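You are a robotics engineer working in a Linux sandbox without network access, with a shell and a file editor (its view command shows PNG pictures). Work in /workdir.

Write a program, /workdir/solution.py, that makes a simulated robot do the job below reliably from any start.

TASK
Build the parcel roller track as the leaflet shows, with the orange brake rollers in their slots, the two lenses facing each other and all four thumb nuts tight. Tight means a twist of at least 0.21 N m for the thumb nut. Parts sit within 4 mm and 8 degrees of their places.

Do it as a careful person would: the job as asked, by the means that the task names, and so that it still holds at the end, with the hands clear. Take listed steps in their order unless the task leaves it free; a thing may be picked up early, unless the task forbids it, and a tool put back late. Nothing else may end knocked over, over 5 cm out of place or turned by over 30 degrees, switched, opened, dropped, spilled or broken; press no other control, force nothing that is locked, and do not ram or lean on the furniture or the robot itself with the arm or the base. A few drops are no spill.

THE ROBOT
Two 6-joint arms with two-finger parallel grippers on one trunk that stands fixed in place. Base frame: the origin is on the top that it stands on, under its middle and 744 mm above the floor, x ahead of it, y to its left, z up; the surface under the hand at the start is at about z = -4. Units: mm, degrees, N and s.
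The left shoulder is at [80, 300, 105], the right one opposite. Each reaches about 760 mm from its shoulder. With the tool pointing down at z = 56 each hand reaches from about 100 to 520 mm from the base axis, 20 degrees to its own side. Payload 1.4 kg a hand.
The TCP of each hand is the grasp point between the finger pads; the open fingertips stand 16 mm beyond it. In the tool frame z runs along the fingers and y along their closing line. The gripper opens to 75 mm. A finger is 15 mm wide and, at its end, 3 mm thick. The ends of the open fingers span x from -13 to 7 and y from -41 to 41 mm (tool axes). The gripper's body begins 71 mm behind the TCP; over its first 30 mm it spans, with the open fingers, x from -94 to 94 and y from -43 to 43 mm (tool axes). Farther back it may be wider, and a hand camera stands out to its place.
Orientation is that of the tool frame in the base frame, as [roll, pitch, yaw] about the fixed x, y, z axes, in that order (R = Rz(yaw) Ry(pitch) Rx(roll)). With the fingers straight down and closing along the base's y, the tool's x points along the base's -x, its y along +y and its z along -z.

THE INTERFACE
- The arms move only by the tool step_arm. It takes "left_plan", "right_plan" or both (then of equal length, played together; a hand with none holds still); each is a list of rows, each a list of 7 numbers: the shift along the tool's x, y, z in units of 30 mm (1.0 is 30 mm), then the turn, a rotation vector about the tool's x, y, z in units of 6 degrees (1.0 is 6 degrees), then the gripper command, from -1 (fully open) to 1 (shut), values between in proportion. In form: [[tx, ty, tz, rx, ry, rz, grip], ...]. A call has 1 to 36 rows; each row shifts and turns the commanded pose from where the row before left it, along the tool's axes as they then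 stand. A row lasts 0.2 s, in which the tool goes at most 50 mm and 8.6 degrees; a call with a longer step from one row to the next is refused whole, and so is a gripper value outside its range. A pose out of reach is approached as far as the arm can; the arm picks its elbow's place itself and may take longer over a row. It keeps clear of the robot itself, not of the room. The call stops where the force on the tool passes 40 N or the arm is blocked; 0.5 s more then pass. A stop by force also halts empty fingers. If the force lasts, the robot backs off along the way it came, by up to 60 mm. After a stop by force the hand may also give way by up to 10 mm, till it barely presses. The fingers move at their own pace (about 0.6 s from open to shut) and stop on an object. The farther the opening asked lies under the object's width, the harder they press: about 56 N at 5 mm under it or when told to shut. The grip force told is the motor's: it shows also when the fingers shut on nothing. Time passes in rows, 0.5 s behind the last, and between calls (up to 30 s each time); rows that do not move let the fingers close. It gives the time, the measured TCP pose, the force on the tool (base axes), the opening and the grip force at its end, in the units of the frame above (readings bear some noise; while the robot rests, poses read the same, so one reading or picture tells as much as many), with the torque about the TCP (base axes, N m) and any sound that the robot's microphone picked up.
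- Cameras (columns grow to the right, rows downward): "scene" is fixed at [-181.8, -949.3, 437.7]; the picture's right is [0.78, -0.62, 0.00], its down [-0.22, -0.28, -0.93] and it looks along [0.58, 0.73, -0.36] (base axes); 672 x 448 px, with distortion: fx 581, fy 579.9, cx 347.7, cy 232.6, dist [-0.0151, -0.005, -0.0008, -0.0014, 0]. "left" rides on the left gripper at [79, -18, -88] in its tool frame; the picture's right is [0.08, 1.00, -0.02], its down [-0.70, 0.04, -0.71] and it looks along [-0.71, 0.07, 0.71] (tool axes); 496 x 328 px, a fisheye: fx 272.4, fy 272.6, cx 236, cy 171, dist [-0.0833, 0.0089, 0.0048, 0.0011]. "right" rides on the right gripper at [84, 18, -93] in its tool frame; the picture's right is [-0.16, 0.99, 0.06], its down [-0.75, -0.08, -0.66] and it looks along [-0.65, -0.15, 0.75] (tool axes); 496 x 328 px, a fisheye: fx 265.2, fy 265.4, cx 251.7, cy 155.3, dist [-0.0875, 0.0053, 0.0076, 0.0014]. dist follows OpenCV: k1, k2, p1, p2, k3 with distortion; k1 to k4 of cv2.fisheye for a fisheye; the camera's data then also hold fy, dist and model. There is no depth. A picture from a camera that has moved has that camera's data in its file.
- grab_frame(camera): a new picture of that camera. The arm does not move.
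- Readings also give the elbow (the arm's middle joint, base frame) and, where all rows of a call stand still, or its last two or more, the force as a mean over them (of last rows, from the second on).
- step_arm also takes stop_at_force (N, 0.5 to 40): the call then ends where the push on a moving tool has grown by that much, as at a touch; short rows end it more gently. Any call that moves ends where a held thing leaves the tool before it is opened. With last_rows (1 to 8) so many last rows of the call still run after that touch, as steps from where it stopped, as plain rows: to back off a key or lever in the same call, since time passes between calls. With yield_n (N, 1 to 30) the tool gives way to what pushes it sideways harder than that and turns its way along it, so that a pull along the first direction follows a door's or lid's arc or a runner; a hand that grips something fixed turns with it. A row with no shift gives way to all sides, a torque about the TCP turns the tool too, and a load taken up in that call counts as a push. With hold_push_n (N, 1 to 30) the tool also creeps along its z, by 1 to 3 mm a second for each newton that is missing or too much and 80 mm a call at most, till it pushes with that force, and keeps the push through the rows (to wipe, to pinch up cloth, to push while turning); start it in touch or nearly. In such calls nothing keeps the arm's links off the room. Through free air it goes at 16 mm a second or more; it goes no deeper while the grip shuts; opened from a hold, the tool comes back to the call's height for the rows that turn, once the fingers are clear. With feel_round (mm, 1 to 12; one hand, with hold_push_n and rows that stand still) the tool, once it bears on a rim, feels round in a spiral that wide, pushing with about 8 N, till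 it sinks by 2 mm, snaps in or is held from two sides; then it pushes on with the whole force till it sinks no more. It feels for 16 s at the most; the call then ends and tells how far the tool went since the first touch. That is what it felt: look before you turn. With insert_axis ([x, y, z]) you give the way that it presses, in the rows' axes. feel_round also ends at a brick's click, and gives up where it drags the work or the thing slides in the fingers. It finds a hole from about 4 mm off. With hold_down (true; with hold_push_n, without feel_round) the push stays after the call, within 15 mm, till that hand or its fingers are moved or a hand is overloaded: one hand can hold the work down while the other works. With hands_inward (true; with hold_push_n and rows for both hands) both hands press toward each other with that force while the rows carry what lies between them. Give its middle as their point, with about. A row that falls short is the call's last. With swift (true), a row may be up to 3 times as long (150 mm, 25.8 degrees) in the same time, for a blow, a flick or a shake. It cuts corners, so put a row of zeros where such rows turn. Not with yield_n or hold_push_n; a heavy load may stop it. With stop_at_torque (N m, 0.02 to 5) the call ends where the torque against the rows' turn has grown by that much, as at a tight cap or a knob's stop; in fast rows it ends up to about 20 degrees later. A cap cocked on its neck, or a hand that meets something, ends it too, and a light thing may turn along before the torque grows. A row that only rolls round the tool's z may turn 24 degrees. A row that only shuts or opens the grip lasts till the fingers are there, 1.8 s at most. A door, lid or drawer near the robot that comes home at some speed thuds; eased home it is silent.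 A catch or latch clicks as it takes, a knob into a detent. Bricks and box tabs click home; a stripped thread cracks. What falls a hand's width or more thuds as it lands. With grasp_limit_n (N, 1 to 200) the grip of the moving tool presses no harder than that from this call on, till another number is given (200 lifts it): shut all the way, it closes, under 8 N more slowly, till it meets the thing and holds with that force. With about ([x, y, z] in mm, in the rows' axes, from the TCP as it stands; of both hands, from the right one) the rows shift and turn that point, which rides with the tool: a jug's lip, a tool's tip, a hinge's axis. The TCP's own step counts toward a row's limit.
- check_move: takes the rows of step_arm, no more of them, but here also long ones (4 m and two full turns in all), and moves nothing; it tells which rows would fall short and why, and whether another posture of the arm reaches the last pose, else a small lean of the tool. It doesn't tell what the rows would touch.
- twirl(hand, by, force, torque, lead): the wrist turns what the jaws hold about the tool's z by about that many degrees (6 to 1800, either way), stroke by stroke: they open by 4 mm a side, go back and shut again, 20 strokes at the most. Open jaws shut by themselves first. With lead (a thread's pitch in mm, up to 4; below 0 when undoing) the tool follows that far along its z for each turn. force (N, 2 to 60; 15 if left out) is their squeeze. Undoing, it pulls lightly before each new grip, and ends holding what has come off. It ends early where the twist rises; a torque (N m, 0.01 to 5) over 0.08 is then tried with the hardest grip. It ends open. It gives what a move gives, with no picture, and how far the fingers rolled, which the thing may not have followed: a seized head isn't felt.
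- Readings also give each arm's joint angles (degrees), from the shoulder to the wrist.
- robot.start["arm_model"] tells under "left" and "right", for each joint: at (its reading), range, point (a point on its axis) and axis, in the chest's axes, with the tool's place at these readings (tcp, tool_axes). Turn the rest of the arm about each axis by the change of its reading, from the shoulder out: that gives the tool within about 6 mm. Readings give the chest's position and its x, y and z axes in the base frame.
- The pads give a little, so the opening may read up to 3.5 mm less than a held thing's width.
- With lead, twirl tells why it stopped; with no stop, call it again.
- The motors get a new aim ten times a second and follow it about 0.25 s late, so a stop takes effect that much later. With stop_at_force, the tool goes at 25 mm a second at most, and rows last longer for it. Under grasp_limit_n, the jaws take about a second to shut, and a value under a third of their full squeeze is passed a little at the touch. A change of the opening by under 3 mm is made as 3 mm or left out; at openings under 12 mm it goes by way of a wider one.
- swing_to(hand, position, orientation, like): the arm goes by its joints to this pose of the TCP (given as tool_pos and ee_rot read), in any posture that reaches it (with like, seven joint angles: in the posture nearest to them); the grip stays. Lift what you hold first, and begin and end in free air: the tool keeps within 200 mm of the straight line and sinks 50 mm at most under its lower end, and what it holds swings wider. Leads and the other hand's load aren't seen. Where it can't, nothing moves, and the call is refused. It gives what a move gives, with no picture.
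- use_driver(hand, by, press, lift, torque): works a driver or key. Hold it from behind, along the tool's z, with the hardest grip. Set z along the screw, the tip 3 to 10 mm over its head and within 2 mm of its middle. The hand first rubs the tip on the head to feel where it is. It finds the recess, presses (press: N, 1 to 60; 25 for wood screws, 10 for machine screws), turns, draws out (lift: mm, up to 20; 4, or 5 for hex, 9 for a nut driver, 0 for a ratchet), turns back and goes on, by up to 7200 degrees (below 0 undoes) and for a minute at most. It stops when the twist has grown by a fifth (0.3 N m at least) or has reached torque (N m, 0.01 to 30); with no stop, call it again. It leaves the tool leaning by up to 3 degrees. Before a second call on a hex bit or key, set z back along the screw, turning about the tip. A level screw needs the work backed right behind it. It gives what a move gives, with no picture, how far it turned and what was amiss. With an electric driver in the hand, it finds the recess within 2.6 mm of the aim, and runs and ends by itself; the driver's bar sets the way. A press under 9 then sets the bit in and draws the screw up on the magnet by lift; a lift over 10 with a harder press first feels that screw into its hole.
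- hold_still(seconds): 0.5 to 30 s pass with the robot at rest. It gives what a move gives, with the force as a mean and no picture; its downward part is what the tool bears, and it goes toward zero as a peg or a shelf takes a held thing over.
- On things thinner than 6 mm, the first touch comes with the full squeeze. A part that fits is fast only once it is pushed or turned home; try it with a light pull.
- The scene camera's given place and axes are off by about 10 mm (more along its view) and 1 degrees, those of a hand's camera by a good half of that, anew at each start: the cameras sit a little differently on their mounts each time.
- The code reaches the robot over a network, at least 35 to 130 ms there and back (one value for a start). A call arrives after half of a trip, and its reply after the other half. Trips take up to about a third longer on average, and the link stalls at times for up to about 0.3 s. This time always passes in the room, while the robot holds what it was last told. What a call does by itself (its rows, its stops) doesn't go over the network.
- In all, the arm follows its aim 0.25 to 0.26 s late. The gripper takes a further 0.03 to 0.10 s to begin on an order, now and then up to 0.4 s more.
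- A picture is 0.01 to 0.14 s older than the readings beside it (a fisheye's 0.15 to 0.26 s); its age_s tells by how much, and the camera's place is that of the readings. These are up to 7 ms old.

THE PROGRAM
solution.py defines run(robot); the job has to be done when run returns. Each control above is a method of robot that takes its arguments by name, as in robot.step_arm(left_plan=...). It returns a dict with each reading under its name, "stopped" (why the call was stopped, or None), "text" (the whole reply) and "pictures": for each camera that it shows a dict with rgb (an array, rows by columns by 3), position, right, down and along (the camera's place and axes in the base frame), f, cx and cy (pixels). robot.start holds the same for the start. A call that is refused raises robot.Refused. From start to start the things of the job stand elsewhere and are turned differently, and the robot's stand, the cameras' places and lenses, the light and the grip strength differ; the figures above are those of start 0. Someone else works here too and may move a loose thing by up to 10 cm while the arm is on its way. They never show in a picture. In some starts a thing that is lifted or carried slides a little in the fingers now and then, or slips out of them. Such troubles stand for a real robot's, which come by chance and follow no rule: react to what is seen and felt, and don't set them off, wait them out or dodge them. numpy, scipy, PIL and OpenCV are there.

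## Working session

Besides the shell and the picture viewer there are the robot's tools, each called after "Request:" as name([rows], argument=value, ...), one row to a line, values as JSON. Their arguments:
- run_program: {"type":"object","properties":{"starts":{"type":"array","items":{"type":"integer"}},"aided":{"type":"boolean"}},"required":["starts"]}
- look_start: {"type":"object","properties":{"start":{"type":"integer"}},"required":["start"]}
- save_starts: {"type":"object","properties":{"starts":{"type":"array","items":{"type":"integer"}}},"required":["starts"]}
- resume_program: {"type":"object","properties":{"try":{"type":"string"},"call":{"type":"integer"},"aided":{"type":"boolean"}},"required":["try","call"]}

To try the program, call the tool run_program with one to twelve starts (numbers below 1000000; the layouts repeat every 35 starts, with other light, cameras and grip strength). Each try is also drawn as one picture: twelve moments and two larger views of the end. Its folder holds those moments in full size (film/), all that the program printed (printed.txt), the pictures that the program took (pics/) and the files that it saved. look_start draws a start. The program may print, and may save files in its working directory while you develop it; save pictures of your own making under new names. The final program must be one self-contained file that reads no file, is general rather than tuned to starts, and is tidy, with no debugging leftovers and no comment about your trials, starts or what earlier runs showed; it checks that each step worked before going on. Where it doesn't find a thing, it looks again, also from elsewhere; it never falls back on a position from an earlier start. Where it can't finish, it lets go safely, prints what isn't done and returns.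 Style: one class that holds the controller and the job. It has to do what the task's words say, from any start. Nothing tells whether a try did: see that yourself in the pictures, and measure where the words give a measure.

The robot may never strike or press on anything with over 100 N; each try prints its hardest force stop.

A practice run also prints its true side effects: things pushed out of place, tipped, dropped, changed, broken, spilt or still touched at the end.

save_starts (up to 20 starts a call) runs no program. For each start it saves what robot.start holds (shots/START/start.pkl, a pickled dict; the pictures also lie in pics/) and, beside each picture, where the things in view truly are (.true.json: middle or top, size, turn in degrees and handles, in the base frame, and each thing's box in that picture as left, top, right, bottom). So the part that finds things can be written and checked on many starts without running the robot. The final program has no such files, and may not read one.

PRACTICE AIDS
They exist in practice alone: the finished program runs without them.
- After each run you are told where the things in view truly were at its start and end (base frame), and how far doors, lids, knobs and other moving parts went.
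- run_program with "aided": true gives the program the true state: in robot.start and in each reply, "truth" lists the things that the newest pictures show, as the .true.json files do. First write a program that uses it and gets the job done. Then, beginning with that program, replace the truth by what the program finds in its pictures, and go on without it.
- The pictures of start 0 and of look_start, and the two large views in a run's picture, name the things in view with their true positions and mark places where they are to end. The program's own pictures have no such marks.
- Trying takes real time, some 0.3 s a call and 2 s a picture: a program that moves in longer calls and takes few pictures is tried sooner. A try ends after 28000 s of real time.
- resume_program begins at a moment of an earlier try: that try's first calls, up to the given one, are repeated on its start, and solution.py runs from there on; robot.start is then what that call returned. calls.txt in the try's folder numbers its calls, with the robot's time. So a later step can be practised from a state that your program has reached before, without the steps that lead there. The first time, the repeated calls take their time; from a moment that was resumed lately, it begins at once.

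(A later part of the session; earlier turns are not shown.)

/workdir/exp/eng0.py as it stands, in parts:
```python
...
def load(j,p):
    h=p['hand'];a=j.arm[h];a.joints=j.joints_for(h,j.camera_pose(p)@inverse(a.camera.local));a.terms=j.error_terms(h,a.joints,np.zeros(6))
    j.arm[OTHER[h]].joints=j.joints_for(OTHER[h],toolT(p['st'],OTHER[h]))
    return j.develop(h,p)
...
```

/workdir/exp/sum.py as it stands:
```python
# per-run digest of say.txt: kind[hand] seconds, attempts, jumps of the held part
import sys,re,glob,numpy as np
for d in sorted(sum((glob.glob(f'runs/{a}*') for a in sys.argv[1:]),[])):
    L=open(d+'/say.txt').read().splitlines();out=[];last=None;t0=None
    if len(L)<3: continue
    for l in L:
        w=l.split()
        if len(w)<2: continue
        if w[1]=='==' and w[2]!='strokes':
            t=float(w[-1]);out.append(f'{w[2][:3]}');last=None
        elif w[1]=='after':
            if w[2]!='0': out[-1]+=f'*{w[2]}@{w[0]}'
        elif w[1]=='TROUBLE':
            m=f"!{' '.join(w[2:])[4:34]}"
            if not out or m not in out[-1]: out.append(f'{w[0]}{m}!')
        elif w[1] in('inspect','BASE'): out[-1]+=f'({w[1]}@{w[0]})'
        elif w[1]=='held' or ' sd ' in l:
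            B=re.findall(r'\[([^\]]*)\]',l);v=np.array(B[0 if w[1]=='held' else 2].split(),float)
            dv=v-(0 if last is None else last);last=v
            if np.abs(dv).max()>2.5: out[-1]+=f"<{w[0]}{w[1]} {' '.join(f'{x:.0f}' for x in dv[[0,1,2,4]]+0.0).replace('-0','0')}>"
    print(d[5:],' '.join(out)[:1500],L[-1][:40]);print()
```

Request:
run_program(starts=[120,121,122,123,124,125,126,127,128,129])

```text
start 120: the program ran to its end; ended at 1124 s after 609 calls; force stops 0; side effects: none; picture: runs/025_start120/film.png
truly, at the start (base frame, mm): track base middle [286.0, -190.0, 39.0], turned -101.0 degrees; slotted rail middle [474.0, 95.0, 16.0], turned 82.0 degrees; guide bar middle [519.0, 12.0, 9.0], turned -101.0 degrees; slotted rail middle [380.0, -381.0, 16.0], turned -102.0 degrees; guide bar middle [429.0, -439.0, 9.0], turned -102.0 degrees; roller middle [353.0, 283.0, 19.0], turned -87.0 degrees; roller middle [195.0, -587.0, 19.0], turned -101.0 degrees; roller middle [359.0, 169.0, 19.0], turned -87.0 degrees; roller middle [226.0, -420.0, 19.0], turned -101.0 degrees; brake roller middle [362.0, 111.0, 19.0], turned -87.0 degrees; roller middle [205.0, -531.0, 19.0], turned -101.0 degrees; brake roller middle [356.0, 226.0, 19.0], turned -87.0 degrees; roller middle [216.0, -474.0, 19.0], turned -101.0 degrees; end stop middle [190.0, -669.0, 42.0], turned -126.0 degrees; light sensor middle [292.0, 351.0, 24.0], turned 49.0 degrees; reflector middle [249.0, 65.0, 24.0], turned -14.0 degrees
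truly, at the end (base frame, mm): track base middle [286.0, -190.0, 39.0], turned -101.0 degrees; slotted rail middle [219.0, -178.0, 29.0], turned 79.0 degrees; guide bar middle [219.0, -178.0, 56.0], turned -101.0 degrees; slotted rail middle [353.0, -203.0, 29.0], turned 79.0 degrees; guide bar middle [353.0, -204.0, 56.0], turned -101.0 degrees; roller middle [308.0, -68.0, 37.0], turned -101.0 degrees; roller middle [276.0, -243.0, 37.0], turned -101.0 degrees; roller middle [303.0, -103.0, 37.0], turned -101.0 degrees; roller middle [294.0, -138.0, 37.0], turned -101.0 degrees; brake roller middle [282.0, -208.0, 37.0], turned -101.0 degrees; roller middle [262.0, -314.0, 37.0], turned -101.0 degrees; brake roller middle [269.0, -279.0, 37.0], turned 79.0 degrees; roller middle [287.0, -173.0, 37.0], turned -101.0 degrees; end stop middle [190.0, -669.0, 42.0], turned -126.0 degrees; light sensor middle [292.0, 351.0, 24.0], turned 49.0 degrees; reflector middle [249.0, 65.0, 24.0], turned -14.0 degrees
Mishap: the right arm was stopped on its way
Mishap: the right arm was stopped on its way
Mishap: the right arm was stopped on its way
Mishap: the right arm was stopped on its way
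Mishap: the right arm was stopped on its way
Mishap: the right arm was stopped on its way
Mishap: the right arm was stopped on its way
Mishap: the right arm was stopped on its way
Mishap: the right arm was stopped on its way
Mishap: the right arm was stopped on its way
Mishap: the right arm was stopped on its way
Mishap: the right arm was stopped on its way
Not done: nut, nut, nut, nut, reflector, sensor, stop

start 121: the program ran to its end; ended at 2326 s after 1235 calls; force stops 0; side effects: rk mirror is still touched; picture: runs/025_start121/film.png
truly, at the start (base frame, mm): track base middle [254.0, 31.0, 41.0], turned -86.0 degrees; slotted rail middle [378.0, 302.0, 16.0], turned -83.0 degrees; guide bar middle [421.0, 265.0, 9.0], turned -84.0 degrees; slotted rail middle [404.0, -140.0, 16.0], turned 92.0 degrees; guide bar middle [466.0, -163.0, 9.0], turned -84.0 degrees; roller middle [223.0, 498.0, 19.0], turned -94.0 degrees; roller middle [293.0, -399.0, 19.0], turned -84.0 degrees; roller middle [215.0, 377.0, 19.0], turned -94.0 degrees; roller middle [274.0, -218.0, 19.0], turned -84.0 degrees; brake roller middle [211.0, 316.0, 19.0], turned -94.0 degrees; roller middle [287.0, -339.0, 19.0], turned -84.0 degrees; brake roller middle [219.0, 438.0, 19.0], turned -94.0 degrees; roller middle [280.0, -278.0, 19.0], turned -84.0 degrees; end stop middle [262.0, -480.0, 44.0], turned 118.0 degrees; light sensor middle [471.0, 514.0, 25.0], turned 126.0 degrees; reflector middle [-19.0, 276.0, 25.0], turned 19.0 degrees
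truly, at the end (base frame, mm): track base middle [254.0, 30.0, 41.0], turned -86.0 degrees; slotted rail middle [325.0, 36.0, 30.0], turned 94.0 degrees; guide bar middle [325.0, 37.0, 58.0], turned -86.0 degrees; slotted rail middle [180.0, 25.0, 30.0], turned 94.0 degrees; guide bar middle [182.0, 24.0, 58.0], turned -86.0 degrees; roller middle [244.0, 163.0, 38.0], turned -86.0 degrees; roller middle [259.0, -25.0, 38.0], turned -86.0 degrees; roller middle [250.0, 87.0, 38.0], turned -86.0 degrees; roller middle [247.0, 125.0, 38.0], turned -86.0 degrees; brake roller middle [262.0, -64.0, 38.0], turned 94.0 degrees; roller middle [264.0, -102.0, 38.0], turned -86.0 degrees; brake roller middle [256.0, 12.0, 38.0], turned -86.0 degrees; roller middle [253.0, 49.0, 38.0], turned -86.0 degrees; end stop middle [262.0, -480.0, 44.0], turned 118.0 degrees; light sensor middle [471.0, 514.0, 25.0], turned 126.0 degrees; reflector middle [147.0, 135.0, 508.0], turned 29.0 degrees
Mishap: the reflector isn't gripped squarely
Mishap: the reflector can't be reached by the fingers
Mishap: the left arm was stopped on its way
Mishap: no clear way for the left arm
Mishap: no clear way for the left arm
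Mishap: no clear way for the left arm
Mishap: no clear way for the left arm
Mishap: no clear way for the left arm
Mishap: no clear way for the left arm
Mishap: no clear way for the left arm
Mishap: no clear way for the left arm
Mishap: no clear way for the left arm
Not done: reflector, sensor, stop

start 122: the program ran to its end; ended at 3905 s after 2108 calls; force stops 0; side effects: none; picture: runs/025_start122/film.png
truly, at the start (base frame, mm): track base middle [326.0, 74.0, 38.0], turned -82.0 degrees; slotted rail middle [428.0, 276.0, 12.0], turned 103.0 degrees; guide bar middle [485.0, 340.0, 5.0], turned -76.0 degrees; slotted rail middle [488.0, -121.0, 12.0], turned -88.0 degrees; guide bar middle [562.0, -155.0, 5.0], turned -86.0 degrees; roller middle [269.0, 507.0, 16.0], turned -82.0 degrees; roller middle [384.0, -358.0, 15.0], turned -82.0 degrees; roller middle [285.0, 383.0, 16.0], turned -82.0 degrees; roller middle [359.0, -172.0, 15.0], turned -82.0 degrees; brake roller middle [293.0, 321.0, 16.0], turned -82.0 degrees; roller middle [376.0, -296.0, 15.0], turned -82.0 degrees; brake roller middle [277.0, 445.0, 16.0], turned -82.0 degrees; roller middle [368.0, -234.0, 15.0], turned -82.0 degrees; end stop middle [500.0, -427.0, 41.0], turned 122.0 degrees; light sensor middle [105.0, 410.0, 21.0], turned 9.0 degrees; reflector middle [586.0, 462.0, 21.0], turned -140.0 degrees
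truly, at the end (base frame, mm): track base middle [326.0, 73.0, 38.0], turned -82.0 degrees; slotted rail middle [252.0, 63.0, 26.0], turned 98.0 degrees; guide bar middle [401.0, 84.0, 55.0], turned -82.0 degrees; slotted rail middle [401.0, 84.0, 26.0], turned -82.0 degrees; guide bar middle [254.0, 63.0, 55.0], turned -82.0 degrees; roller middle [322.0, 131.0, 35.0], turned -82.0 degrees; roller middle [344.0, -61.0, 35.0], turned -82.0 degrees; roller middle [311.0, 209.0, 35.0], turned -82.0 degrees; roller middle [316.0, 171.0, 35.0], turned -82.0 degrees; brake roller middle [341.0, -21.0, 35.0], turned -82.0 degrees; roller middle [326.0, 93.0, 35.0], turned -82.0 degrees; brake roller middle [330.0, 55.0, 35.0], turned -82.0 degrees; roller middle [335.0, 16.0, 35.0], turned -82.0 degrees; end stop middle [353.0, -125.0, 49.0], turned 97.0 degrees; light sensor middle [226.0, 262.0, 65.0], turned -82.0 degrees; reflector middle [374.0, 280.0, 65.0], turned -82.0 degrees
Mishap: the nut can't be reached by the fingers
Mishap: the nut can't be reached by the fingers
Mishap: the nut isn't where it should be
Mishap: the nut doesn't go in
Mishap: the nut doesn't go in
Mishap: the nut doesn't go in
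The track is built.

start 123: the program ran to its end; ended at 2440 s after 1277 calls; force stops 0; side effects: none; picture: runs/025_start123/film.png
truly, at the start (base frame, mm): track base middle [264.0, 256.0, 34.0], turned -81.0 degrees; slotted rail middle [370.0, 513.0, 9.0], turned -88.0 degrees; guide bar middle [447.0, 468.0, 1.0], turned -79.0 degrees; slotted rail middle [436.0, 112.0, 9.0], turned -81.0 degrees; guide bar middle [506.0, 28.0, 1.0], turned -79.0 degrees; roller middle [192.0, 687.0, 12.0], turned -81.0 degrees; roller middle [335.0, -172.0, 12.0], turned -81.0 degrees; roller middle [212.0, 564.0, 12.0], turned -81.0 degrees; roller middle [304.0, 13.0, 12.0], turned -81.0 degrees; brake roller middle [222.0, 503.0, 12.0], turned -81.0 degrees; roller middle [325.0, -113.0, 12.0], turned -81.0 degrees; brake roller middle [202.0, 626.0, 12.0], turned -81.0 degrees; roller middle [315.0, -51.0, 12.0], turned -81.0 degrees; end stop middle [353.0, -236.0, 37.0], turned 116.0 degrees; light sensor middle [53.0, 518.0, 17.0], turned 75.0 degrees; reflector middle [290.0, 744.0, 17.0], turned 159.0 degrees
truly, at the end (base frame, mm): track base middle [264.0, 256.0, 34.0], turned -81.0 degrees; slotted rail middle [190.0, 243.0, 23.0], turned 99.0 degrees; guide bar middle [337.0, 269.0, 51.0], turned 100.0 degrees; slotted rail middle [337.0, 269.0, 23.0], turned -80.0 degrees; guide bar middle [190.0, 245.0, 51.0], turned -80.0 degrees; roller middle [250.0, 352.0, 31.0], turned -80.0 degrees; roller middle [289.0, 123.0, 31.0], turned -80.0 degrees; roller middle [263.0, 275.0, 31.0], turned -80.0 degrees; roller middle [243.0, 390.0, 31.0], turned -80.0 degrees; brake roller middle [269.0, 238.0, 31.0], turned -80.0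 degrees; roller middle [276.0, 199.0, 31.0], turned -80.0 degrees; brake roller middle [282.0, 162.0, 31.0], turned -80.0 degrees; roller middle [256.0, 314.0, 31.0], turned -80.0 degrees; end stop middle [297.0, 60.0, 45.0], turned 99.0 degrees; light sensor middle [158.0, 440.0, 61.0], turned -81.0 degrees; reflector middle [304.0, 464.0, 61.0], turned -81.0 degrees
The track is built.

start 124: the program ran to its end; ended at 3652 s after 2783 calls; force stops 0; side effects: none; picture: runs/025_start124/film.png
truly, at the start (base frame, mm): track base middle [250.0, -1.0, 36.0], turned -86.0 degrees; slotted rail middle [372.0, 173.0, 13.0], turned -90.0 degrees; guide bar middle [426.0, 227.0, 6.0], turned -88.0 degrees; slotted rail middle [406.0, -243.0, 13.0], turned -85.0 degrees; guide bar middle [455.0, -218.0, 6.0], turned -83.0 degrees; roller middle [244.0, 430.0, 16.0], turned -83.0 degrees; roller middle [227.0, -421.0, 16.0], turned -91.0 degrees; roller middle [259.0, 316.0, 16.0], turned -83.0 degrees; roller middle [231.0, -248.0, 16.0], turned -91.0 degrees; brake roller middle [266.0, 259.0, 16.0], turned -83.0 degrees; roller middle [229.0, -363.0, 16.0], turned -91.0 degrees; brake roller middle [252.0, 373.0, 16.0], turned -83.0 degrees; roller middle [230.0, -306.0, 16.0], turned -91.0 degrees; end stop middle [255.0, -505.0, 39.0], turned 80.0 degrees; light sensor middle [538.0, 395.0, 21.0], turned 168.0 degrees; reflector middle [369.0, 435.0, 21.0], turned 110.0 degrees
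truly, at the end (base frame, mm): track base middle [250.0, -1.0, 36.0], turned -86.0 degrees; slotted rail middle [384.0, -37.0, 13.0], turned -85.0 degrees; guide bar middle [426.0, 227.0, 6.0], turned -88.0 degrees; slotted rail middle [181.0, -6.0, 26.0], turned -86.0 degrees; guide bar middle [455.0, -218.0, 6.0], turned -83.0 degrees; roller middle [244.0, 430.0, 16.0], turned -83.0 degrees; roller middle [227.0, -421.0, 16.0], turned -91.0 degrees; roller middle [259.0, 316.0, 16.0], turned -83.0 degrees; roller middle [231.0, -248.0, 16.0], turned -91.0 degrees; brake roller middle [266.0, 259.0, 16.0], turned -83.0 degrees; roller middle [229.0, -363.0, 16.0], turned -91.0 degrees; brake roller middle [252.0, 373.0, 16.0], turned -83.0 degrees; roller middle [230.0, -306.0, 16.0], turned -91.0 degrees; end stop middle [255.0, -505.0, 39.0], turned 80.0 degrees; light sensor middle [538.0, 395.0, 21.0], turned 168.0 degrees; reflector middle [369.0, 435.0, 21.0], turned 110.0 degrees
Mishap: the rail doesn't go in
Mishap: the rail doesn't go in
Mishap: the rail doesn't go in
Mishap: the rail doesn't go in
Mishap: the rail doesn't go in
Mishap: the rail doesn't go in
Mishap: the rail doesn't go in
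Mishap: the rail doesn't go in
Mishap: the rail doesn't go in
Mishap: the rail doesn't go in
Mishap: the rail doesn't go in
Mishap: the rail doesn't go in
Mishap: the rail doesn't go in
Not done: rail, roller, roller, roller, roller, roller, roller, brake, brake, bar, bar, nut, nut, nut, nut, reflector, sensor, stop

start 125: the program ran to its end; ended at 2937 s after 1592 calls; force stops 0; side effects: none; picture: runs/025_start125/film.png
truly, at the start (base frame, mm): track base middle [284.0, 184.0, 33.0], turned -81.0 degrees; slotted rail middle [458.0, 325.0, 10.0], turned -90.0 degrees; guide bar middle [517.0, 339.0, 3.0], turned -90.0 degrees; slotted rail middle [435.0, -47.0, 10.0], turned -88.0 degrees; guide bar middle [489.0, -98.0, 3.0], turned -88.0 degrees; roller middle [282.0, 601.0, 13.0], turned -75.0 degrees; roller middle [234.0, -247.0, 13.0], turned -88.0 degrees; roller middle [311.0, 493.0, 13.0], turned -75.0 degrees; roller middle [229.0, -81.0, 13.0], turned -88.0 degrees; brake roller middle [325.0, 438.0, 13.0], turned -75.0 degrees; roller middle [232.0, -193.0, 13.0], turned -88.0 degrees; brake roller middle [296.0, 547.0, 13.0], turned -75.0 degrees; roller middle [231.0, -137.0, 13.0], turned -88.0 degrees; end stop middle [264.0, -314.0, 35.0], turned -85.0 degrees; light sensor middle [154.0, 661.0, 18.0], turned -121.0 degrees; reflector middle [76.0, 593.0, 18.0], turned 129.0 degrees
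truly, at the end (base frame, mm): track base middle [284.0, 183.0, 33.0], turned -81.0 degrees; slotted rail middle [351.0, 193.0, 22.0], turned -81.0 degrees; guide bar middle [350.0, 193.0, 48.0], turned -81.0 degrees; slotted rail middle [218.0, 173.0, 22.0], turned -82.0 degrees; guide bar middle [218.0, 173.0, 48.0], turned -81.0 degrees; roller middle [282.0, 201.0, 30.0], turned -81.0 degrees; roller middle [303.0, 62.0, 30.0], turned -81.0 degrees; roller middle [271.0, 270.0, 30.0], turned -81.0 degrees; roller middle [278.0, 235.0, 30.0], turned -81.0 degrees; brake roller middle [285.0, 166.0, 30.0], turned -81.0 degrees; roller middle [290.0, 132.0, 30.0], turned -81.0 degrees; brake roller middle [299.0, 98.0, 30.0], turned -81.0 degrees; roller middle [267.0, 304.0, 30.0], turned 99.0 degrees; end stop middle [311.0, 5.0, 42.0], turned -82.0 degrees; light sensor middle [192.0, 350.0, 57.0], turned -83.0 degrees; reflector middle [324.0, 371.0, 57.0], turned -82.0 degrees
The track is built.

start 126: the program ran to its end; ended at 2539 s after 1223 calls; force stops 0; side effects: none; picture: runs/025_start126/film.png
truly, at the start (base frame, mm): track base middle [300.0, 55.0, 43.0], turned -90.0 degrees; slotted rail middle [436.0, 310.0, 18.0], turned -83.0 degrees; guide bar middle [501.0, 299.0, 11.0], turned -89.0 degrees; slotted rail middle [428.0, -164.0, 18.0], turned -91.0 degrees; guide bar middle [499.0, -107.0, 11.0], turned -80.0 degrees; roller middle [305.0, 533.0, 21.0], turned -89.0 degrees; roller middle [298.0, -378.0, 21.0], turned -90.0 degrees; roller middle [307.0, 409.0, 21.0], turned -89.0 degrees; roller middle [299.0, -196.0, 21.0], turned -90.0 degrees; brake roller middle [308.0, 348.0, 21.0], turned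 -89.0 degrees; roller middle [298.0, -319.0, 21.0], turned -90.0 degrees; brake roller middle [306.0, 471.0, 21.0], turned -89.0 degrees; roller middle [298.0, -257.0, 21.0], turned -90.0 degrees; end stop middle [175.0, -443.0, 46.0], turned 69.0 degrees; light sensor middle [205.0, 308.0, 26.0], turned 68.0 degrees; reflector middle [575.0, 386.0, 26.0], turned 175.0 degrees
truly, at the end (base frame, mm): track base middle [300.0, 55.0, 43.0], turned -90.0 degrees; slotted rail middle [373.0, 54.0, 32.0], turned -90.0 degrees; guide bar middle [227.0, 55.0, 60.0], turned 90.0 degrees; slotted rail middle [227.0, 55.0, 32.0], turned -90.0 degrees; guide bar middle [373.0, 56.0, 60.0], turned -90.0 degrees; roller middle [298.0, 112.0, 40.0], turned -90.0 degrees; roller middle [297.0, -80.0, 40.0], turned -90.0 degrees; roller middle [299.0, 189.0, 40.0], turned -90.0 degrees; roller middle [298.0, -3.0, 40.0], turned -90.0 degrees; brake roller middle [298.0, 36.0, 40.0], turned -90.0 degrees; roller middle [299.0, 150.0, 40.0], turned 90.0 degrees; brake roller middle [297.0, -41.0, 40.0], turned -90.0 degrees; roller middle [298.0, 74.0, 40.0], turned -90.0 degrees; end stop middle [298.0, -143.0, 54.0], turned 90.0 degrees; light sensor middle [228.0, 253.0, 70.0], turned -90.0 degrees; reflector middle [375.0, 251.0, 70.0], turned -89.0 degrees
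The track is built.

start 127: the program ran to its end; ended at 2344 s after 1170 calls; force stops 0; side effects: none; picture: runs/025_start127/film.png
truly, at the start (base frame, mm): track base middle [357.0, -29.0, 33.0], turned -95.0 degrees; slotted rail middle [497.0, 208.0, 9.0], turned -88.0 degrees; guide bar middle [554.0, 160.0, 2.0], turned -95.0 degrees; slotted rail middle [467.0, -300.0, 9.0], turned -94.0 degrees; guide bar middle [516.0, -274.0, 2.0], turned -96.0 degrees; roller middle [385.0, 391.0, 12.0], turned -97.0 degrees; roller middle [292.0, -450.0, 11.0], turned -86.0 degrees; roller middle [371.0, 274.0, 12.0], turned -97.0 degrees; roller middle [280.0, -273.0, 11.0], turned -86.0 degrees; brake roller middle [364.0, 215.0, 12.0], turned -97.0 degrees; roller middle [288.0, -391.0, 11.0], turned -86.0 degrees; brake roller middle [378.0, 332.0, 12.0], turned -97.0 degrees; roller middle [284.0, -332.0, 11.0], turned -86.0 degrees; end stop middle [194.0, -524.0, 36.0], turned 19.0 degrees; light sensor middle [188.0, 231.0, 17.0], turned -48.0 degrees; thumb nut middle [290.0, 494.0, -1.0], turned 15.0 degrees
truly, at the end (base frame, mm): track base middle [356.0, -29.0, 33.0], turned -95.0 degrees; slotted rail middle [286.0, -22.0, 22.0], turned 85.0 degrees; guide bar middle [287.0, -22.0, 49.0], turned -95.0 degrees; slotted rail middle [426.0, -36.0, 22.0], turned -96.0 degrees; guide bar middle [426.0, -35.0, 49.0], turned -96.0 degrees; roller middle [361.0, 25.0, 30.0], turned -95.0 degrees; roller middle [344.0, -157.0, 30.0], turned -96.0 degrees; roller middle [369.0, 99.0, 30.0], turned -96.0 degrees; roller middle [359.0, -11.0, 30.0], turned -96.0 degrees; brake roller middle [353.0, -47.0, 30.0], turned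 -96.0 degrees; roller middle [350.0, -84.0, 30.0], turned -96.0 degrees; brake roller middle [347.0, -120.0, 30.0], turned -96.0 degrees; roller middle [364.0, 62.0, 30.0], turned -95.0 degrees; end stop middle [338.0, -217.0, 43.0], turned 85.0 degrees; light sensor middle [304.0, 165.0, 58.0], turned -95.0 degrees; reflector middle [444.0, 152.0, 58.0], turned -95.0 degrees
Mishap: the base plate has been moved
The track is built.

start 128: the program ran to its end; ended at 2566 s after 1366 calls; force stops 0; side effects: none; picture: runs/025_start128/film.png
truly, at the start (base frame, mm): track base middle [339.0, 25.0, 38.0], turned -105.0 degrees; slotted rail middle [540.0, 150.0, 12.0], turned 75.0 degrees; guide bar middle [584.0, 184.0, 5.0], turned -105.0 degrees; slotted rail middle [415.0, -216.0, 12.0], turned -107.0 degrees; guide bar middle [458.0, -230.0, 5.0], turned -109.0 degrees; roller middle [456.0, 455.0, 16.0], turned -105.0 degrees; roller middle [229.0, -396.0, 15.0], turned -105.0 degrees; roller middle [424.0, 335.0, 16.0], turned -105.0 degrees; roller middle [276.0, -215.0, 15.0], turned -105.0 degrees; brake roller middle [408.0, 275.0, 16.0], turned -105.0 degrees; roller middle [245.0, -336.0, 15.0], turned -105.0 degrees; brake roller middle [440.0, 395.0, 16.0], turned -105.0 degrees; roller middle [261.0, -275.0, 15.0], turned -105.0 degrees; end stop middle [160.0, -448.0, 41.0], turned 52.0 degrees; light sensor middle [230.0, 473.0, 21.0], turned -35.0 degrees; reflector middle [674.0, 346.0, 21.0], turned -56.0 degrees
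truly, at the end (base frame, mm): track base middle [339.0, 25.0, 38.0], turned -105.0 degrees; slotted rail middle [267.0, 44.0, 26.0], turned -105.0 degrees; guide bar middle [267.0, 44.0, 55.0], turned -104.0 degrees; slotted rail middle [410.0, 6.0, 26.0], turned -105.0 degrees; guide bar middle [410.0, 6.0, 55.0], turned -105.0 degrees; roller middle [375.0, 156.0, 35.0], turned -105.0 degrees; roller middle [305.0, -107.0, 35.0], turned -105.0 degrees; roller middle [365.0, 119.0, 35.0], turned -105.0 degrees; roller middle [355.0, 82.0, 35.0], turned 75.0 degrees; brake roller middle [336.0, 7.0, 35.0], turned -105.0 degrees; roller middle [326.0, -32.0, 35.0], turned -105.0 degrees; brake roller middle [316.0, -68.0, 35.0], turned -105.0 degrees; roller middle [346.0, 44.0, 35.0], turned -105.0 degrees; end stop middle [160.0, -448.0, 41.0], turned 52.0 degrees; light sensor middle [230.0, 473.0, 21.0], turned -35.0 degrees; reflector middle [674.0, 346.0, 21.0], turned -56.0 degrees
Mishap: the nut can't be reached by the fingers
Mishap: the nut isn't gripped squarely
Mishap: the nut isn't where it should be
Mishap: the nut isn't where it should be
Mishap: the nut isn't where it should be
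Mishap: the nut isn't where it should be
Mishap: the nut isn't where it should be
Mishap: the nut isn't where it should be
Mishap: the nut isn't where it should be
Mishap: the nut isn't where it should be
Mishap: the nut isn't where it should be
Mishap: the nut isn't where it should be
Mishap: the nut isn't where it should be
Mishap: the nut isn't where it should be
Not done: nut, reflector, sensor, stop

start 129: the program ran to its end; ended at 2561 s after 1269 calls; force stops 0; side effects: none; picture: runs/025_start129/film.png
truly, at the start (base frame, mm): track base middle [284.0, -123.0, 37.0], turned -101.0 degrees; slotted rail middle [440.0, 16.0, 12.0], turned -102.0 degrees; guide bar middle [486.0, 56.0, 5.0], turned -102.0 degrees; slotted rail middle [391.0, -384.0, 12.0], turned -100.0 degrees; guide bar middle [433.0, -383.0, 5.0], turned -100.0 degrees; roller middle [320.0, 347.0, 15.0], turned -79.0 degrees; roller middle [204.0, -549.0, 15.0], turned -101.0 degrees; roller middle [343.0, 226.0, 15.0], turned -79.0 degrees; roller middle [238.0, -369.0, 15.0], turned -101.0 degrees; brake roller middle [354.0, 166.0, 15.0], turned -79.0 degrees; roller middle [216.0, -489.0, 15.0], turned -101.0 degrees; brake roller middle [332.0, 287.0, 15.0], turned -79.0 degrees; roller middle [227.0, -429.0, 15.0], turned -101.0 degrees; end stop middle [139.0, -588.0, 40.0], turned 98.0 degrees; light sensor middle [463.0, 261.0, 21.0], turned -153.0 degrees; reflector middle [173.0, 145.0, 21.0], turned -124.0 degrees
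truly, at the end (base frame, mm): track base middle [284.0, -123.0, 37.0], turned -101.0 degrees; slotted rail middle [356.0, -136.0, 26.0], turned -101.0 degrees; guide bar middle [213.0, -109.0, 54.0], turned -100.0 degrees; slotted rail middle [213.0, -110.0, 26.0], turned 79.0 degrees; guide bar middle [356.0, -136.0, 54.0], turned -101.0 degrees; roller middle [309.0, 9.0, 34.0], turned -100.0 degrees; roller middle [273.0, -178.0, 34.0], turned -100.0 degrees; roller middle [286.0, -104.0, 34.0], turned -100.0 degrees; brake roller middle [268.0, -216.0, 34.0], turned -100.0 degrees; roller middle [260.0, -255.0, 34.0], turned -100.0 degrees; brake roller middle [279.0, -141.0, 34.0], turned -100.0 degrees; roller middle [295.0, -67.0, 34.0], turned -100.0 degrees; end stop middle [248.0, -316.0, 48.0], turned -101.0 degrees; light sensor middle [248.0, 83.0, 64.0], turned -100.0 degrees; thumb nut middle [243.0, 53.0, 73.0], turned 49.0 degrees; thumb nut middle [326.0, -298.0, 73.0], turned 19.0 degrees
The track is built.
```

```bash
cd /workdir; python3 exp/sum.py 025 | cut -c1-900; tail -12 runs/025_start120/say.txt | cut -c1-420
```

```text
025_start120 rai rai rol rol rol rol rol rol bra bra bra*1@490 bar bar<557watch2 4 0 1 0> nut 581!right arm was stopped on its w! nut 585!right arm was stopped on its w! nut 589!right arm was stopped on its w! nut 591!right arm was stopped on its w! nut 593!right arm was stopped on its w! nut 595!right arm was stopped on its w! nut 597!right arm was stopped on its w! nut 599!right arm was stopped on its w! nut 601!right arm was stopped on its w! nut 603!right arm was stopped on its w! nut 605!right arm was stopped on its w! nut 607!right arm was stopped on its w! 609 real 1477.27 cpu 172.51

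025_start121 rai*1@171 rai rol rol rol rol rol rol bra bra bar bar<509watch2 3 0 1 0>(inspect@530) nut*8@672 nut nut nut ref 1162!reflector isn't gripped square! ref 1208!reflector can't be reached by ! ref 1235!left arm was stopped on its wa! 1235!lear way for the left arm! 1235 real 3565.61 cpu 194.45

025_start122 rai rai*1@226 rol rol rol rol rol rol bra bra bar bar nut 590!nut can't be reached by the fi! nut 634!nut can't be reached by the fi! nut*2@708 nut nut 992!nut isn't where it should be! nut nut 1399!nut doesn't go in! nut 1616!nut doesn't go in! nut 1802!nut doesn't go in! nut ref<1997held 0 -3 0 0>(inspect@2017) sen(inspect@2055) sto(inspect@2102) 2108 real 7281.4 cpu 261.46

025_start123 rai rai rol rol rol rol rol rol bra bra bar bar nut*2@581 nut nut nut ref<1179held 0 4 -1 0>(inspect@1200) sen(inspect@1237) sto(inspect@1273) 1277 real 3795.49 cpu 170.17

025_start124 rai 320!rail doesn't go in! rai rai 566!rail doesn't go in! rai 761!rail doesn't go in! rai 971!rail doesn't go in! rai<998hover 2 0 1 4> 1188!rail doesn't go in! rai 1380!rail doesn't go in! rai 1583!rail doesn't go in! rai 1783!rail doesn't go in! rai 1994!rail doesn't go in! rai 2172!rail doesn't go in! rai 2370!rail doesn't go in! rai 2559!rail doesn't go in! rai 2769!rail doesn't go in! 2783 real 5327.56 cpu 333.0

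025_start125 rai rai<194sunk51 0 0 -3 0> rol rol rol rol rol rol bra bra bar<460held 1 2 -1 -3>*8@654 bar<676watch2 3 0 0 0> nut*8@883 nut nut*2@1189 nut ref(inspect@1513) sen(inspect@1547) sto(inspect@1588) 1592 real 4526.76 cpu 209.85

025_start126 rai rai rol rol rol rol rol rol bra(inspect@406) bra bar bar<490hover -3 -1 0 -1> nut nut nut nut*2@1002 ref(inspect@1145) sen(inspect@1181) sto<1193held 3 0 -1 -2>(inspect@1219) 1223 real 3692.76 cpu 169.61

025_start127 rai rai rol rol rol rol rol rol bra bra bar bar nut nut nut nut ref<1041held -1 -4 0 1>(inspect@1063) sen(BASE@1077) 1081!base plate has been moved! sen(inspect@1125) sto(inspect@1164) 1170 real 3435.96 cpu 164.83

025_start128 rai*1@184 rai rol rol rol rol rol rol bra bra bar*2@546 bar<559held 0 2 0 0><567watch2 3 0 1 -1> nut*1@640 nut 795!nut can't be reached by the fi! nut nut 959!nut isn't gripped squarely! nut nut 1121!nut isn't where it should be! nut 1136!nut isn't where it should be! nut 1150!nut isn't where it should be! nut 1250!nut isn't where it should be! nut 1265!nut isn't where it should be! nut 1279!nut isn't where it should be! nut 1293!nut isn't where it should be! nut 1307!nut isn't where it should be! nut 1321!nut isn't where it should be! nut 1335!nut isn't where it should be! nut 1349!nut isn't where it should be! nut 1363!nut isn't where it should be! 1366 real 3420.58 cpu 189.45

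025_start129 rai rai rol rol rol rol rol rol bra bra bar bar<491watch2 -3 0 0 1> nut*1@559 nut nut*1@853 nut<987held 6 0 1 3> ref(inspect@1170) sen sen(inspect@1220) sto(inspect@1265) 1269 real 3688.71 cpu 176.87

603 TROUBLE the right arm was stopped on its way
603 == nut right 2.36 [ 0.21  0.   -0.98] [-2.29  0.   21.66] [ 93.07 185.9 ] to [-156.  -69.] True t 1106.3
604 EXTRA step_arm {'right hand out of reach, approached as far as the arm can': 'row 1 (row 1: the arm would meet the other arm; short by 4.0 mm and 1.0 degrees)', 'stops so far': 1}
605 EXTRA swing_to {'stops so far': 1}
605 TROUBLE the right arm was stopped on its way
605 == nut right 2.36 [ 0.21  0.   -0.98] [-2.29  0.   21.66] [ 93.07 185.9 ] to [-156.  -69.] True t 1111.0
606 EXTRA step_arm {'right hand out of reach, approached as far as the arm can': 'row 1 (row 1: the arm would meet the other arm; short by 5.0 mm and 1.0 degrees)', 'stops so far': 1}
607 EXTRA swing_to {'stops so far': 1}
607 TROUBLE the right arm was stopped on its way
608 EXTRA step_arm {'stops so far': 1}
609 EXTRA swing_to {'stops so far': 1}
609 real 1477.27 cpu 172.51
```

```bash
cd /workdir; grep -A6 -m1 "== nut" runs/025_start120/say.txt | cut -c1-520; tail -32 runs/025_start121/say.txt | cut -c1-420 | head -24; python3 - <<'E'
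import pickle
for st in (120,121):
    r=pickle.load(open(f'runs/025_start{st}/rec.pkl','rb'))
    for i in ((579,605) if st==120 else (1232,1233,1234)):
        x=r['log'][i][2];print(st,i,r['log'][i][0],{k:x[k] for k in ('left_joint angles','right_joint angles','left_tool_pos','right_tool_pos')})
E
ls runs/025_start120/film; python3 -c "
import cv2,glob,numpy as np
a=[cv2.imread(sorted(glob.glob(f'runs/025_start{s}/film/*'))[-1]) for s in (120,121)];print([x.shape for x in a])
cv2.imwrite('tmp/a.png',np.hstack(a))"
```

```text
577 == nut right 2.36 [ 0.21  0.   -0.98] [-2.29  0.   21.66] [ 93.07 185.9 ] to [-156.  -69.] True t 1036.3
580 EXTRA step_arm {'stopped': 'stopped in row 17 (left hand): the arm was blocked (arm near the other arm); the commanded pose is now the measured one', 'right hand out of reach, approached as far as the arm can': 'row 17 (row 17: the arm would meet the other arm; short by 8.0 mm and 0.0 degrees)', 'stops so far': 1}
581 EXTRA swing_to {'stops so far': 1}
581 TROUBLE the right arm was stopped on its way
582 EXTRA step_arm {'stops so far': 1}
583 EXTRA step_arm {'stops so far': 1}
583 == nut right 2.36 [ 0.21  0.   -0.98] [-2.29  0.   21.66] [ 93.07 185.9 ] to [-156.  -69.] True t 1055.2
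1172 lens 3 None [ 0.   -0.15 -2.18  0.  ]
1175 lens 3 0.7 [ 0.   -0.15 -2.18  4.39]
1175 == reflector left 14.17 [-0.41  0.   -0.91] [ 2.85  0.   44.16] [-19.17 271.78] to [388.67 165.96] False t 2209.7
1190 at grip 0.85 [  1.7   -1.39 -21.66  -1.47   0.05  -0.47]
1200 at grip 0.93 [  2.25  -1.26 -21.53  -1.28   0.18  -0.56]
1208 at grip 0.92 [ 2.98  3.06  2.23  1.23 -1.28 -0.17]
1208 TROUBLE the reflector can't be reached by the fingers
1216 find reflector [0.55]
1216 lens 3 None [-0.41 -0.16  0.13  0.  ]
1216 lens 2 None [-0.41 -0.16  0.13  0.  ]
1216 lens 2 None [-0.41 -0.16  0.13  0.  ]
1216 lens 1 None [-0.41 -0.16  0.13  0.  ]
1219 lens 3 0.7 [-0.41 -0.16  0.13 -2.1 ]
1219 lens 2 0.7 [-0.41 -0.16  0.13 -2.1 ]
1219 lens 2 0.7 [-0.41 -0.16  0.13 -2.1 ]
1219 lens 2 0.7 [-0.41 -0.16  0.13 -2.1 ]
1219 == reflector left 8.18 [ 0.59 -0.   -0.81] [-4.11  0.   43.42] [-24.39 274.96] to [331.68 291.84] False t 2286.3
1229 at grip 0.97 [ 0.52  0.07  0.95  0.62 -0.59 -0.09]
1230 width 24.6 25.17
1232 held 0.99 [ 0.11  0.28 -0.74  0.33  0.07 -1.01]
1234 EXTRA step_arm {'left hand out of reach, approached as far as the arm can': "row 7 (row 7: the arm can't take that pose from this posture; short by 23.0 mm and 5.0 degrees)"}
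1235 TROUBLE the left arm was stopped on its way
1235 TROUBLE no clear way for the left arm
1235 TROUBLE no clear way for the left arm
120 579 step_arm {'left_joint angles': [-14.5, -36.0, 0.0, 74.8, 75.1, 90.9, -2.9], 'right_joint angles': [83.1, 46.8, 0.0, 42.1, 74.8, 85.8, -2.4], 'left_tool_pos': [226.8, 347.9, 409.9], 'right_tool_pos': [106.9, 179.1, 108.1]}
120 605 step_arm {'left_joint angles': [-14.5, -36.0, 0.0, 74.8, 75.1, 90.9, -2.9], 'right_joint angles': [86.9, 45.2, 0.0, 39.8, 74.8, 86.9, 0.5], 'left_tool_pos': [226.8, 347.8, 409.9], 'right_tool_pos': [77.0, 187.5, 131.8]}
121 1232 step_arm {'left_joint angles': [50.6, -61.2, 0.0, 91.2, 27.9, 52.9, 18.2], 'right_joint angles': [-15.5, -35.2, 0.0, 75.3, 82.0, 88.9, -2.1], 'left_tool_pos': [5.6, 191.0, 544.1], 'right_tool_pos': [214.7, -341.4, 381.8]}
121 1233 step_arm {'left_joint angles': [29.1, -51.0, 0.0, 90.0, 35.6, 62.1, 24.4], 'right_joint angles': [-15.6, -35.2, 0.0, 75.3, 82.0, 88.9, -2.1], 'left_tool_pos': [134.6, 150.8, 517.2], 'right_tool_pos': [214.7, -341.4, 381.8]}
121 1234 swing_to {'left_joint angles': [28.8, -51.0, 0.0, 90.9, 34.7, 60.9, 25.2], 'right_joint angles': [-15.6, -35.2, 0.0, 75.3, 82.0, 88.9, -2.1], 'left_tool_pos': [135.2, 147.9, 515.3], 'right_tool_pos': [214.7, -341.4, 381.8]}
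00_0s.png
01_31s.png
02_81s.png
03_111s.png
04_199s.png
05_251s.png
06_363s.png
07_461s.png
08_637s.png
09_793s.png
10_1033s.png
11_1124s.png
[(400, 640, 3), (400, 640, 3)]
```

View /workdir/runs/025_start121/film.png

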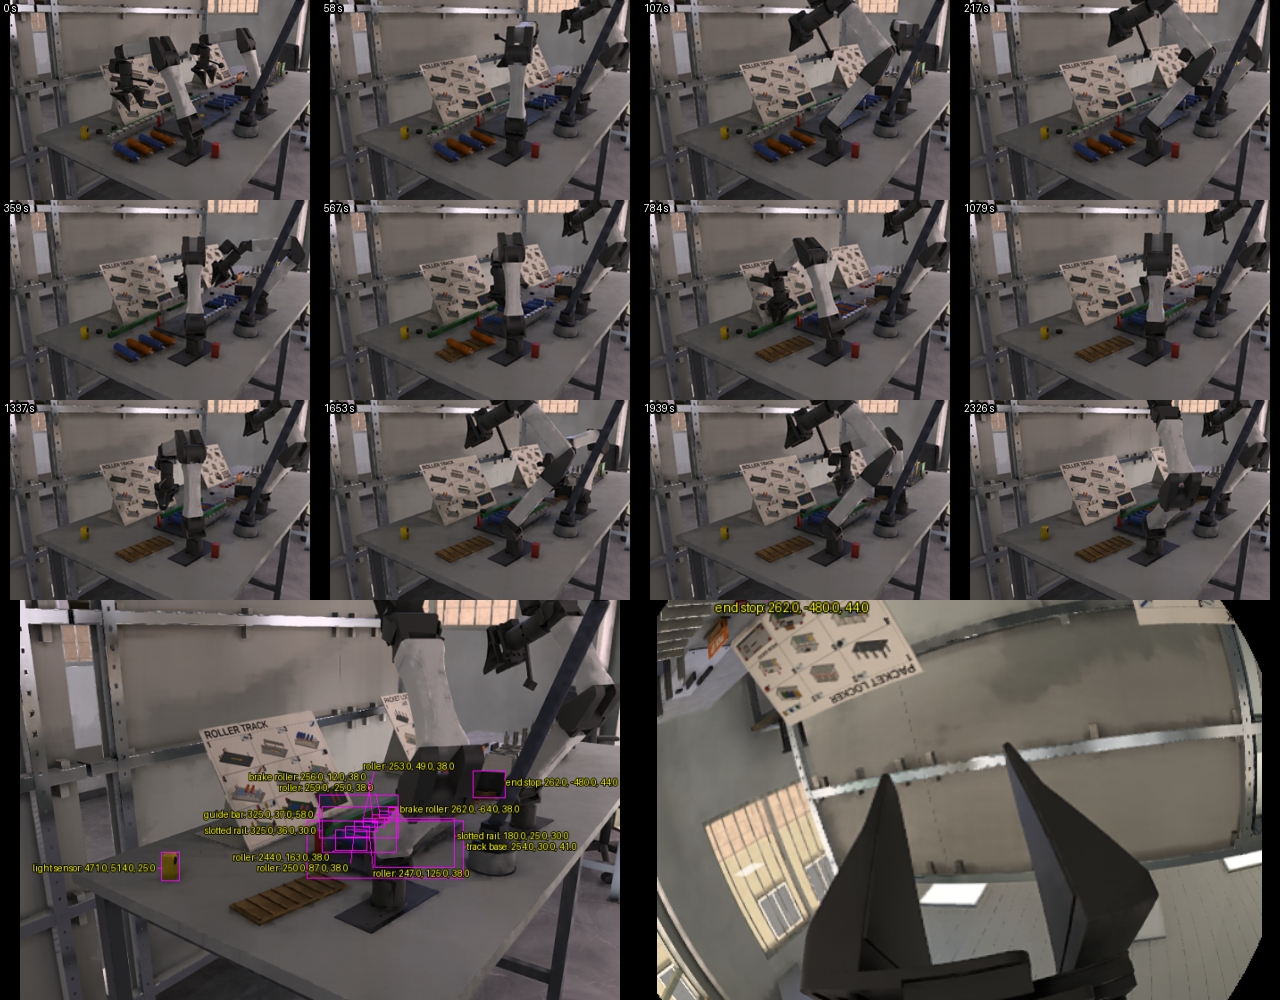

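```bash
cd /workdir; sed -n 1,75p runs/025_start124/say.txt | grep -v "find\| in \[" | cut -c1-190
```

```text
84 sizes [1.25 0.98 1.25 0.98 1.25 0.99 1.25 0.99 1.26 1.  ]
84 leaflet [501.15  67.66   3.94 438.14] 0.3698267
84 leaflet [ 569.71 -814.25    4.76  442.43] 0.23500322
84 slots -118.0 [-0.98 -0.97 -0.94 -0.84  0.99 -0.78  0.98 -0.91]
87 calibrate left 0.6 [99.24 -8.62] [0.47 5.76]
90 calibrate left 0.48 [98.92 -4.81] [0.28 4.99]
93 calibrate left 0.52 [98.53 -3.35] [0.26 4.88]
96 calibrate left 0.61 [98.42 -3.19] [0.21 4.79]
99 calibrate left 0.68 [98.59 -3.84] [0.19 4.78]
104 calibrate right 0.63 [98.52 -3.69] [0.17 4.33]
107 calibrate right 0.54 [98.48 -2.52] [0.17 4.05]
110 calibrate right 0.53 [98.48 -1.32] [0.17 4.02]
113 calibrate right 0.56 [98.52 -1.32] [0.15 3.98]
116 calibrate right 0.6 [98.56 -2.09] [0.15 3.96]
118 leaflet [496.68  66.98   3.92 430.1 ] 0.3979377
118 leaflet [ 565.56 -801.89    4.39  434.01] 0.23819442
118 == rail left 2.51 [ 0.  0. -1.] [-0.    0.   20.75] [373.11 172.64] to [  0. -69.] True t 227.3
125 at grip 0.73 [ 0.02  0.84 -0.59  0.43  0.34  0.14]
126 width 17.6 17.74
128 held 0.64 [-0.3  -0.02 -0.12 -0.17 -0.24  0.17]
131 hover [ -0.8   3.9 100.4  -0.    4.   95.4] sd 0.8 sh [0.71 0.7 ] [-0.4  0.1 -0.2 -0.1 -0.3  0.2] [-0.1 -0.  -0. ] [0.2, 0.8, -3.2]
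133 near [-2.2  2.3 78.3 -5.1  2.2 73.5] sd 0.8 sh [0.73 0.75] [-0.4 -0.  -0.2 -0.1 -0.3  0.2] [-0.2 -0.1 -0. ] [-2.1, 0.4, -2.7]
136 watch2 [-2.2  2.7 78.5 -5.2  2.5 73.6] sd 0.6 sh [0.65 0.46] [-0.6 -0.  -0.2  0.1 -0.2  0.1] [ 0.  -0.2 -0. ] [0.0, -0.6, -3.9]
147 set [-0.1  0.8 74.2 -0.4  0.8 72.1] sd 1.2 sh [0.66 0.46] [-0.9 -0.  -0.2  0.2 -0.3  0.1] [ 0.2 -0.2  0. ] [0.7, -0.2, -2.7]
151 sunk61 [ 0.8 -2.1 63.5  1.  -2.1 68.3] sd 0.5 sh [0.68 0.49] [-0.9 -0.  -0.1  0.2 -0.4  0.1] [ 0.2 -0.3 -0. ] [0.1, -0.4, -1.3]
154 sunk61 [ 0.6 -2.1 63.8  0.8 -2.  68.4] sd 0.5 sh [0.67 0.47] [-0.9 -0.  -0.2  0.3 -0.4  0.1] [ 0.1 -0.2 -0. ] [0.2, 0.7, -1.5]
156 near [-1.3  5.1 80.4 -1.1  5.2 74.7] sd 0.6 sh [0.74 0.76] [-1.  -0.  -0.2  0.3 -0.3  0.1] [ 0.1 -0.2 -0. ] [-0.2, 0.3, -3.0]
167 set [-0.1  1.  75.1 -0.4  1.  71.6] sd 0.9 sh [0.64 0.48] [-1.  -0.  -0.2  0.3 -0.4  0.1] [ 0.1 -0.2 -0. ] [0.8, -1.0, -2.4]
171 sunk61 [ 0.6 -3.  61.1  0.8 -2.9 68. ] sd 0.5 sh [0.67 0.47] [-0.9 -0.  -0.2  0.3 -0.7  0.1] [ 0.1 -0.2  0. ] [0.7, 0.0, 0.7]
174 sunk61 [ 0.4 -2.9 61.1  0.6 -2.8 68. ] sd 0.5 sh [0.65 0.45] [-0.8 -0.  -0.3  0.2 -0.7  0.1] [ 0.1 -0.1  0. ] [-0.6, 0.9, -1.8]
176 near [-4.   5.2 80.8 -4.   5.3 74.6] sd 0.6 sh [0.75 0.76] [-0.9 -0.  -0.2  0.2 -0.6  0.1] [ 0.1 -0.1  0. ] [0.8, 1.6, -2.6]
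179 watch2 [-4.1  4.8 80.6 -3.6  4.9 74.2] sd 0.5 sh [0.67 0.52] [-0.8 -0.1 -0.3  0.1 -0.6  0.1] [ 0.  -0.1  0. ] [0.0, 0.0, -2.2]
190 set [-0.8 -0.  75.9 -0.3  0.1 70.9] sd 0.9 sh [0.67 0.54] [-1.2 -0.1 -0.2 -0.2 -0.4  0.2] [ 0.2 -0.  -0.1] [0.1, -1.0, -1.9]
194 sunk61 [-2.  -3.6 59.6  0.2 -3.4 67.5] sd 0.4 sh [0.68 0.54] [-1.  -0.1 -0.3 -0.3 -0.8  0.1] [ 0.2 -0.  -0.1] [0.2, 0.2, -1.7]
197 sunk61 [-0.2 -3.3 60.   0.1 -3.2 67.5] sd 0.4 sh [0.68 0.56] [-1.  -0.1 -0.3 -0.4 -0.8  0.1] [ 0.2  0.  -0.1] [0.6, 1.6, 0.2]
199 near [ 0.1  6.4 81.6  1.9  6.6 74.8] sd 0.5 sh [0.76 0.73] [-1.  -0.1 -0.3 -0.3 -0.8  0.1] [ 0.2  0.  -0.1] [0.2, 0.6, -3.8]
210 set [ 0.4  0.2 74.8  1.3  0.3 71.4] sd 0.9 sh [0.67 0.55] [-1.  -0.1 -0.4 -0.4 -0.8  0.1] [ 0.2  0.1 -0.1] [-0.9, 0.1, -3.0]
214 sunk61 [ 0.5 -2.1 62.9  2.2 -2.  67.5] sd 0.4 sh [0.68 0.55] [-0.9 -0.1 -0.4 -0.5 -0.9  0. ] [ 0.2  0.  -0.1] [0.7, -0.6, -0.2]
217 sunk61 [ 0.3 -2.  63.1  2.  -1.9 67.5] sd 0.4 sh [0.66 0.55] [-0.9 -0.2 -0.4 -0.6 -0.9  0.1] [ 0.2  0.  -0.1] [0.1, 0.6, -1.8]
219 near [-1.   4.8 80.3 -0.4  4.9 74. ] sd 0.5 sh [0.76 0.78] [-0.9 -0.1 -0.3 -0.6 -0.9  0.1] [ 0.2  0.  -0.1] [-0.5, 1.2, -4.1]
230 set [-0.7 -0.7 74.5 -0.5 -0.7 72.3] sd 1.1 sh [0.69 0.54] [-0.9 -0.2 -0.3 -0.7 -0.9  0.1] [ 0.2  0.  -0.1] [0.4, -0.1, -2.8]
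234 sunk61 [-1.4 -4.5 62.   1.1 -4.2 67.4] sd 0.4 sh [0.7  0.54] [-0.8 -0.2 -0.3 -0.7 -1.   0. ] [ 0.2 -0.  -0.1] [0.1, -1.1, 1.4]
237 sunk61 [-0.8 -4.4 62.2  1.  -4.3 67.3] sd 0.4 sh [0.68 0.57] [-0.8 -0.2 -0.4 -0.7 -1.   0. ] [ 0.2 -0.  -0.1] [0.0, 0.9, -1.0]
239 near [-1.2  8.1 80.7  0.6  8.3 73.3] sd 0.5 sh [0.76 0.77] [-0.8 -0.1 -0.3 -0.7 -1.   0. ] [ 0.2 -0.  -0.1] [-0.4, 0.6, -2.9]
242 watch2 [-1.   8.4 80.9  0.9  8.6 73.5] sd 0.6 sh [0.41 0.51] [-0.8 -0.1 -0.2 -0.7 -1.   0.1] [ 0.2 -0.1 -0.1] [-0.8, 1.2, -2.8]
253 set [ 0.3  3.  75.3 -1.3  2.9 70.1] sd 0.9 sh [0.39 0.5 ] [-0.8 -0.1 -0.3 -0.7 -0.9  0.1] [ 0.2 -0.1 -0.1] [0.0, 0.1, -3.5]
257 sunk61 [ 3.6 -2.1 61.1  1.5 -2.2 67.1] sd 0.5 sh [0.44 0.52] [-0.8 -0.  -0.3 -0.6 -1.1  0.1] [ 0.2 -0.1 -0.1] [0.6, -1.0, -0.7]
260 sunk61 [-1.5 -2.2 61.2  1.5 -1.9 67. ] sd 0.4 sh [0.44 0.51] [-0.8  0.  -0.3 -0.6 -1.1  0.1] [ 0.2 -0.1 -0.1] [-1.1, 0.1, -1.6]
262 near [-1.7  5.  80.5 -4.8  4.9 74.6] sd 0.5 sh [0.77 0.73] [-0.7 -0.  -0.3 -0.6 -1.1  0.1] [ 0.2 -0.1 -0.1] [-0.4, 0.3, -4.3]
271 set [-0.3  0.8 74.7  0.2  0.9 69.3] sd 1.1 sh [0.4  0.51] [-0.8  0.  -0.3 -0.6 -0.9  0.2] [ 0.2 -0.  -0.1] [-0.6, -0.5, -1.8]
275 sunk61 [ 0.4 -3.9 61.1 -0.  -3.9 67.1] sd 0.4 sh [0.42 0.52] [-0.7  0.  -0.4 -0.6 -1.   0.1] [ 0.2  0.  -0.1] [-0.7, -1.1, 0.4]
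278 sunk61 [ 0.  -3.8 61.6 -0.1 -3.7 66.9] sd 0.4 sh [0.41 0.52] [-0.7  0.1 -0.4 -0.6 -1.   0.2] [ 0.2  0.  -0.1] [0.6, 1.2, -0.8]
280 near [-0.5  6.3 80.2 -1.2  6.3 74. ] sd 0.5 sh [0.76 0.74] [-0.7  0.1 -0.4 -0.5 -1.   0.1] [ 0.2  0.  -0.1] [-0.3, 2.2, -3.1]
289 set [ 0.1  2.2 75.2  1.4  2.3 71.8] sd 1.0 sh [0.41 0.51] [-0.6  0.1 -0.4 -0.5 -1.1  0.1] [ 0.2  0.  -0.1] [0.1, 0.6, -3.0]
293 sunk61 [ 1.3 -0.7 64.1  1.8 -0.7 67.1] sd 0.4 sh [0.44 0.53] [-0.6  0.  -0.5 -0.5 -1.   0.1] [ 0.2  0.  -0.1] [0.3, 0.5, -0.8]
296 sunk61 [ 1.4 -0.8 64.2  1.8 -0.7 67.1] sd 0.4 sh [0.44 0.53] [-0.6  0.  -0.5 -0.5 -1.1  0. ] [ 0.2  0.1 -0.1] [-1.9, 0.7, -0.8]
298 near [-2.6  5.2 80.8 -4.2  5.1 75.1] sd 0.5 sh [0.78 0.75] [-0.7  0.  -0.4 -0.5 -1.   0.1] [ 0.2  0.1 -0.1] [-0.2, -0.8, -2.6]
302 watch2 [-2.6  5.1 80.4 -4.4  5.1 75.1] sd 0.6 sh [0.55 0.55] [-0.7  0.  -0.5 -0.5 -1.   0.1] [ 0.2  0.1 -0.1] [-0.3, -0.8, -1.0]
313 set [-1.   1.8 76.3 -3.1  1.7 70.3] sd 0.9 sh [0.52 0.53] [-0.9 -0.  -0.5 -0.4 -0.8  0. ] [ 0.2  0.2 -0.1] [-0.9, -0.3, -1.7]
```

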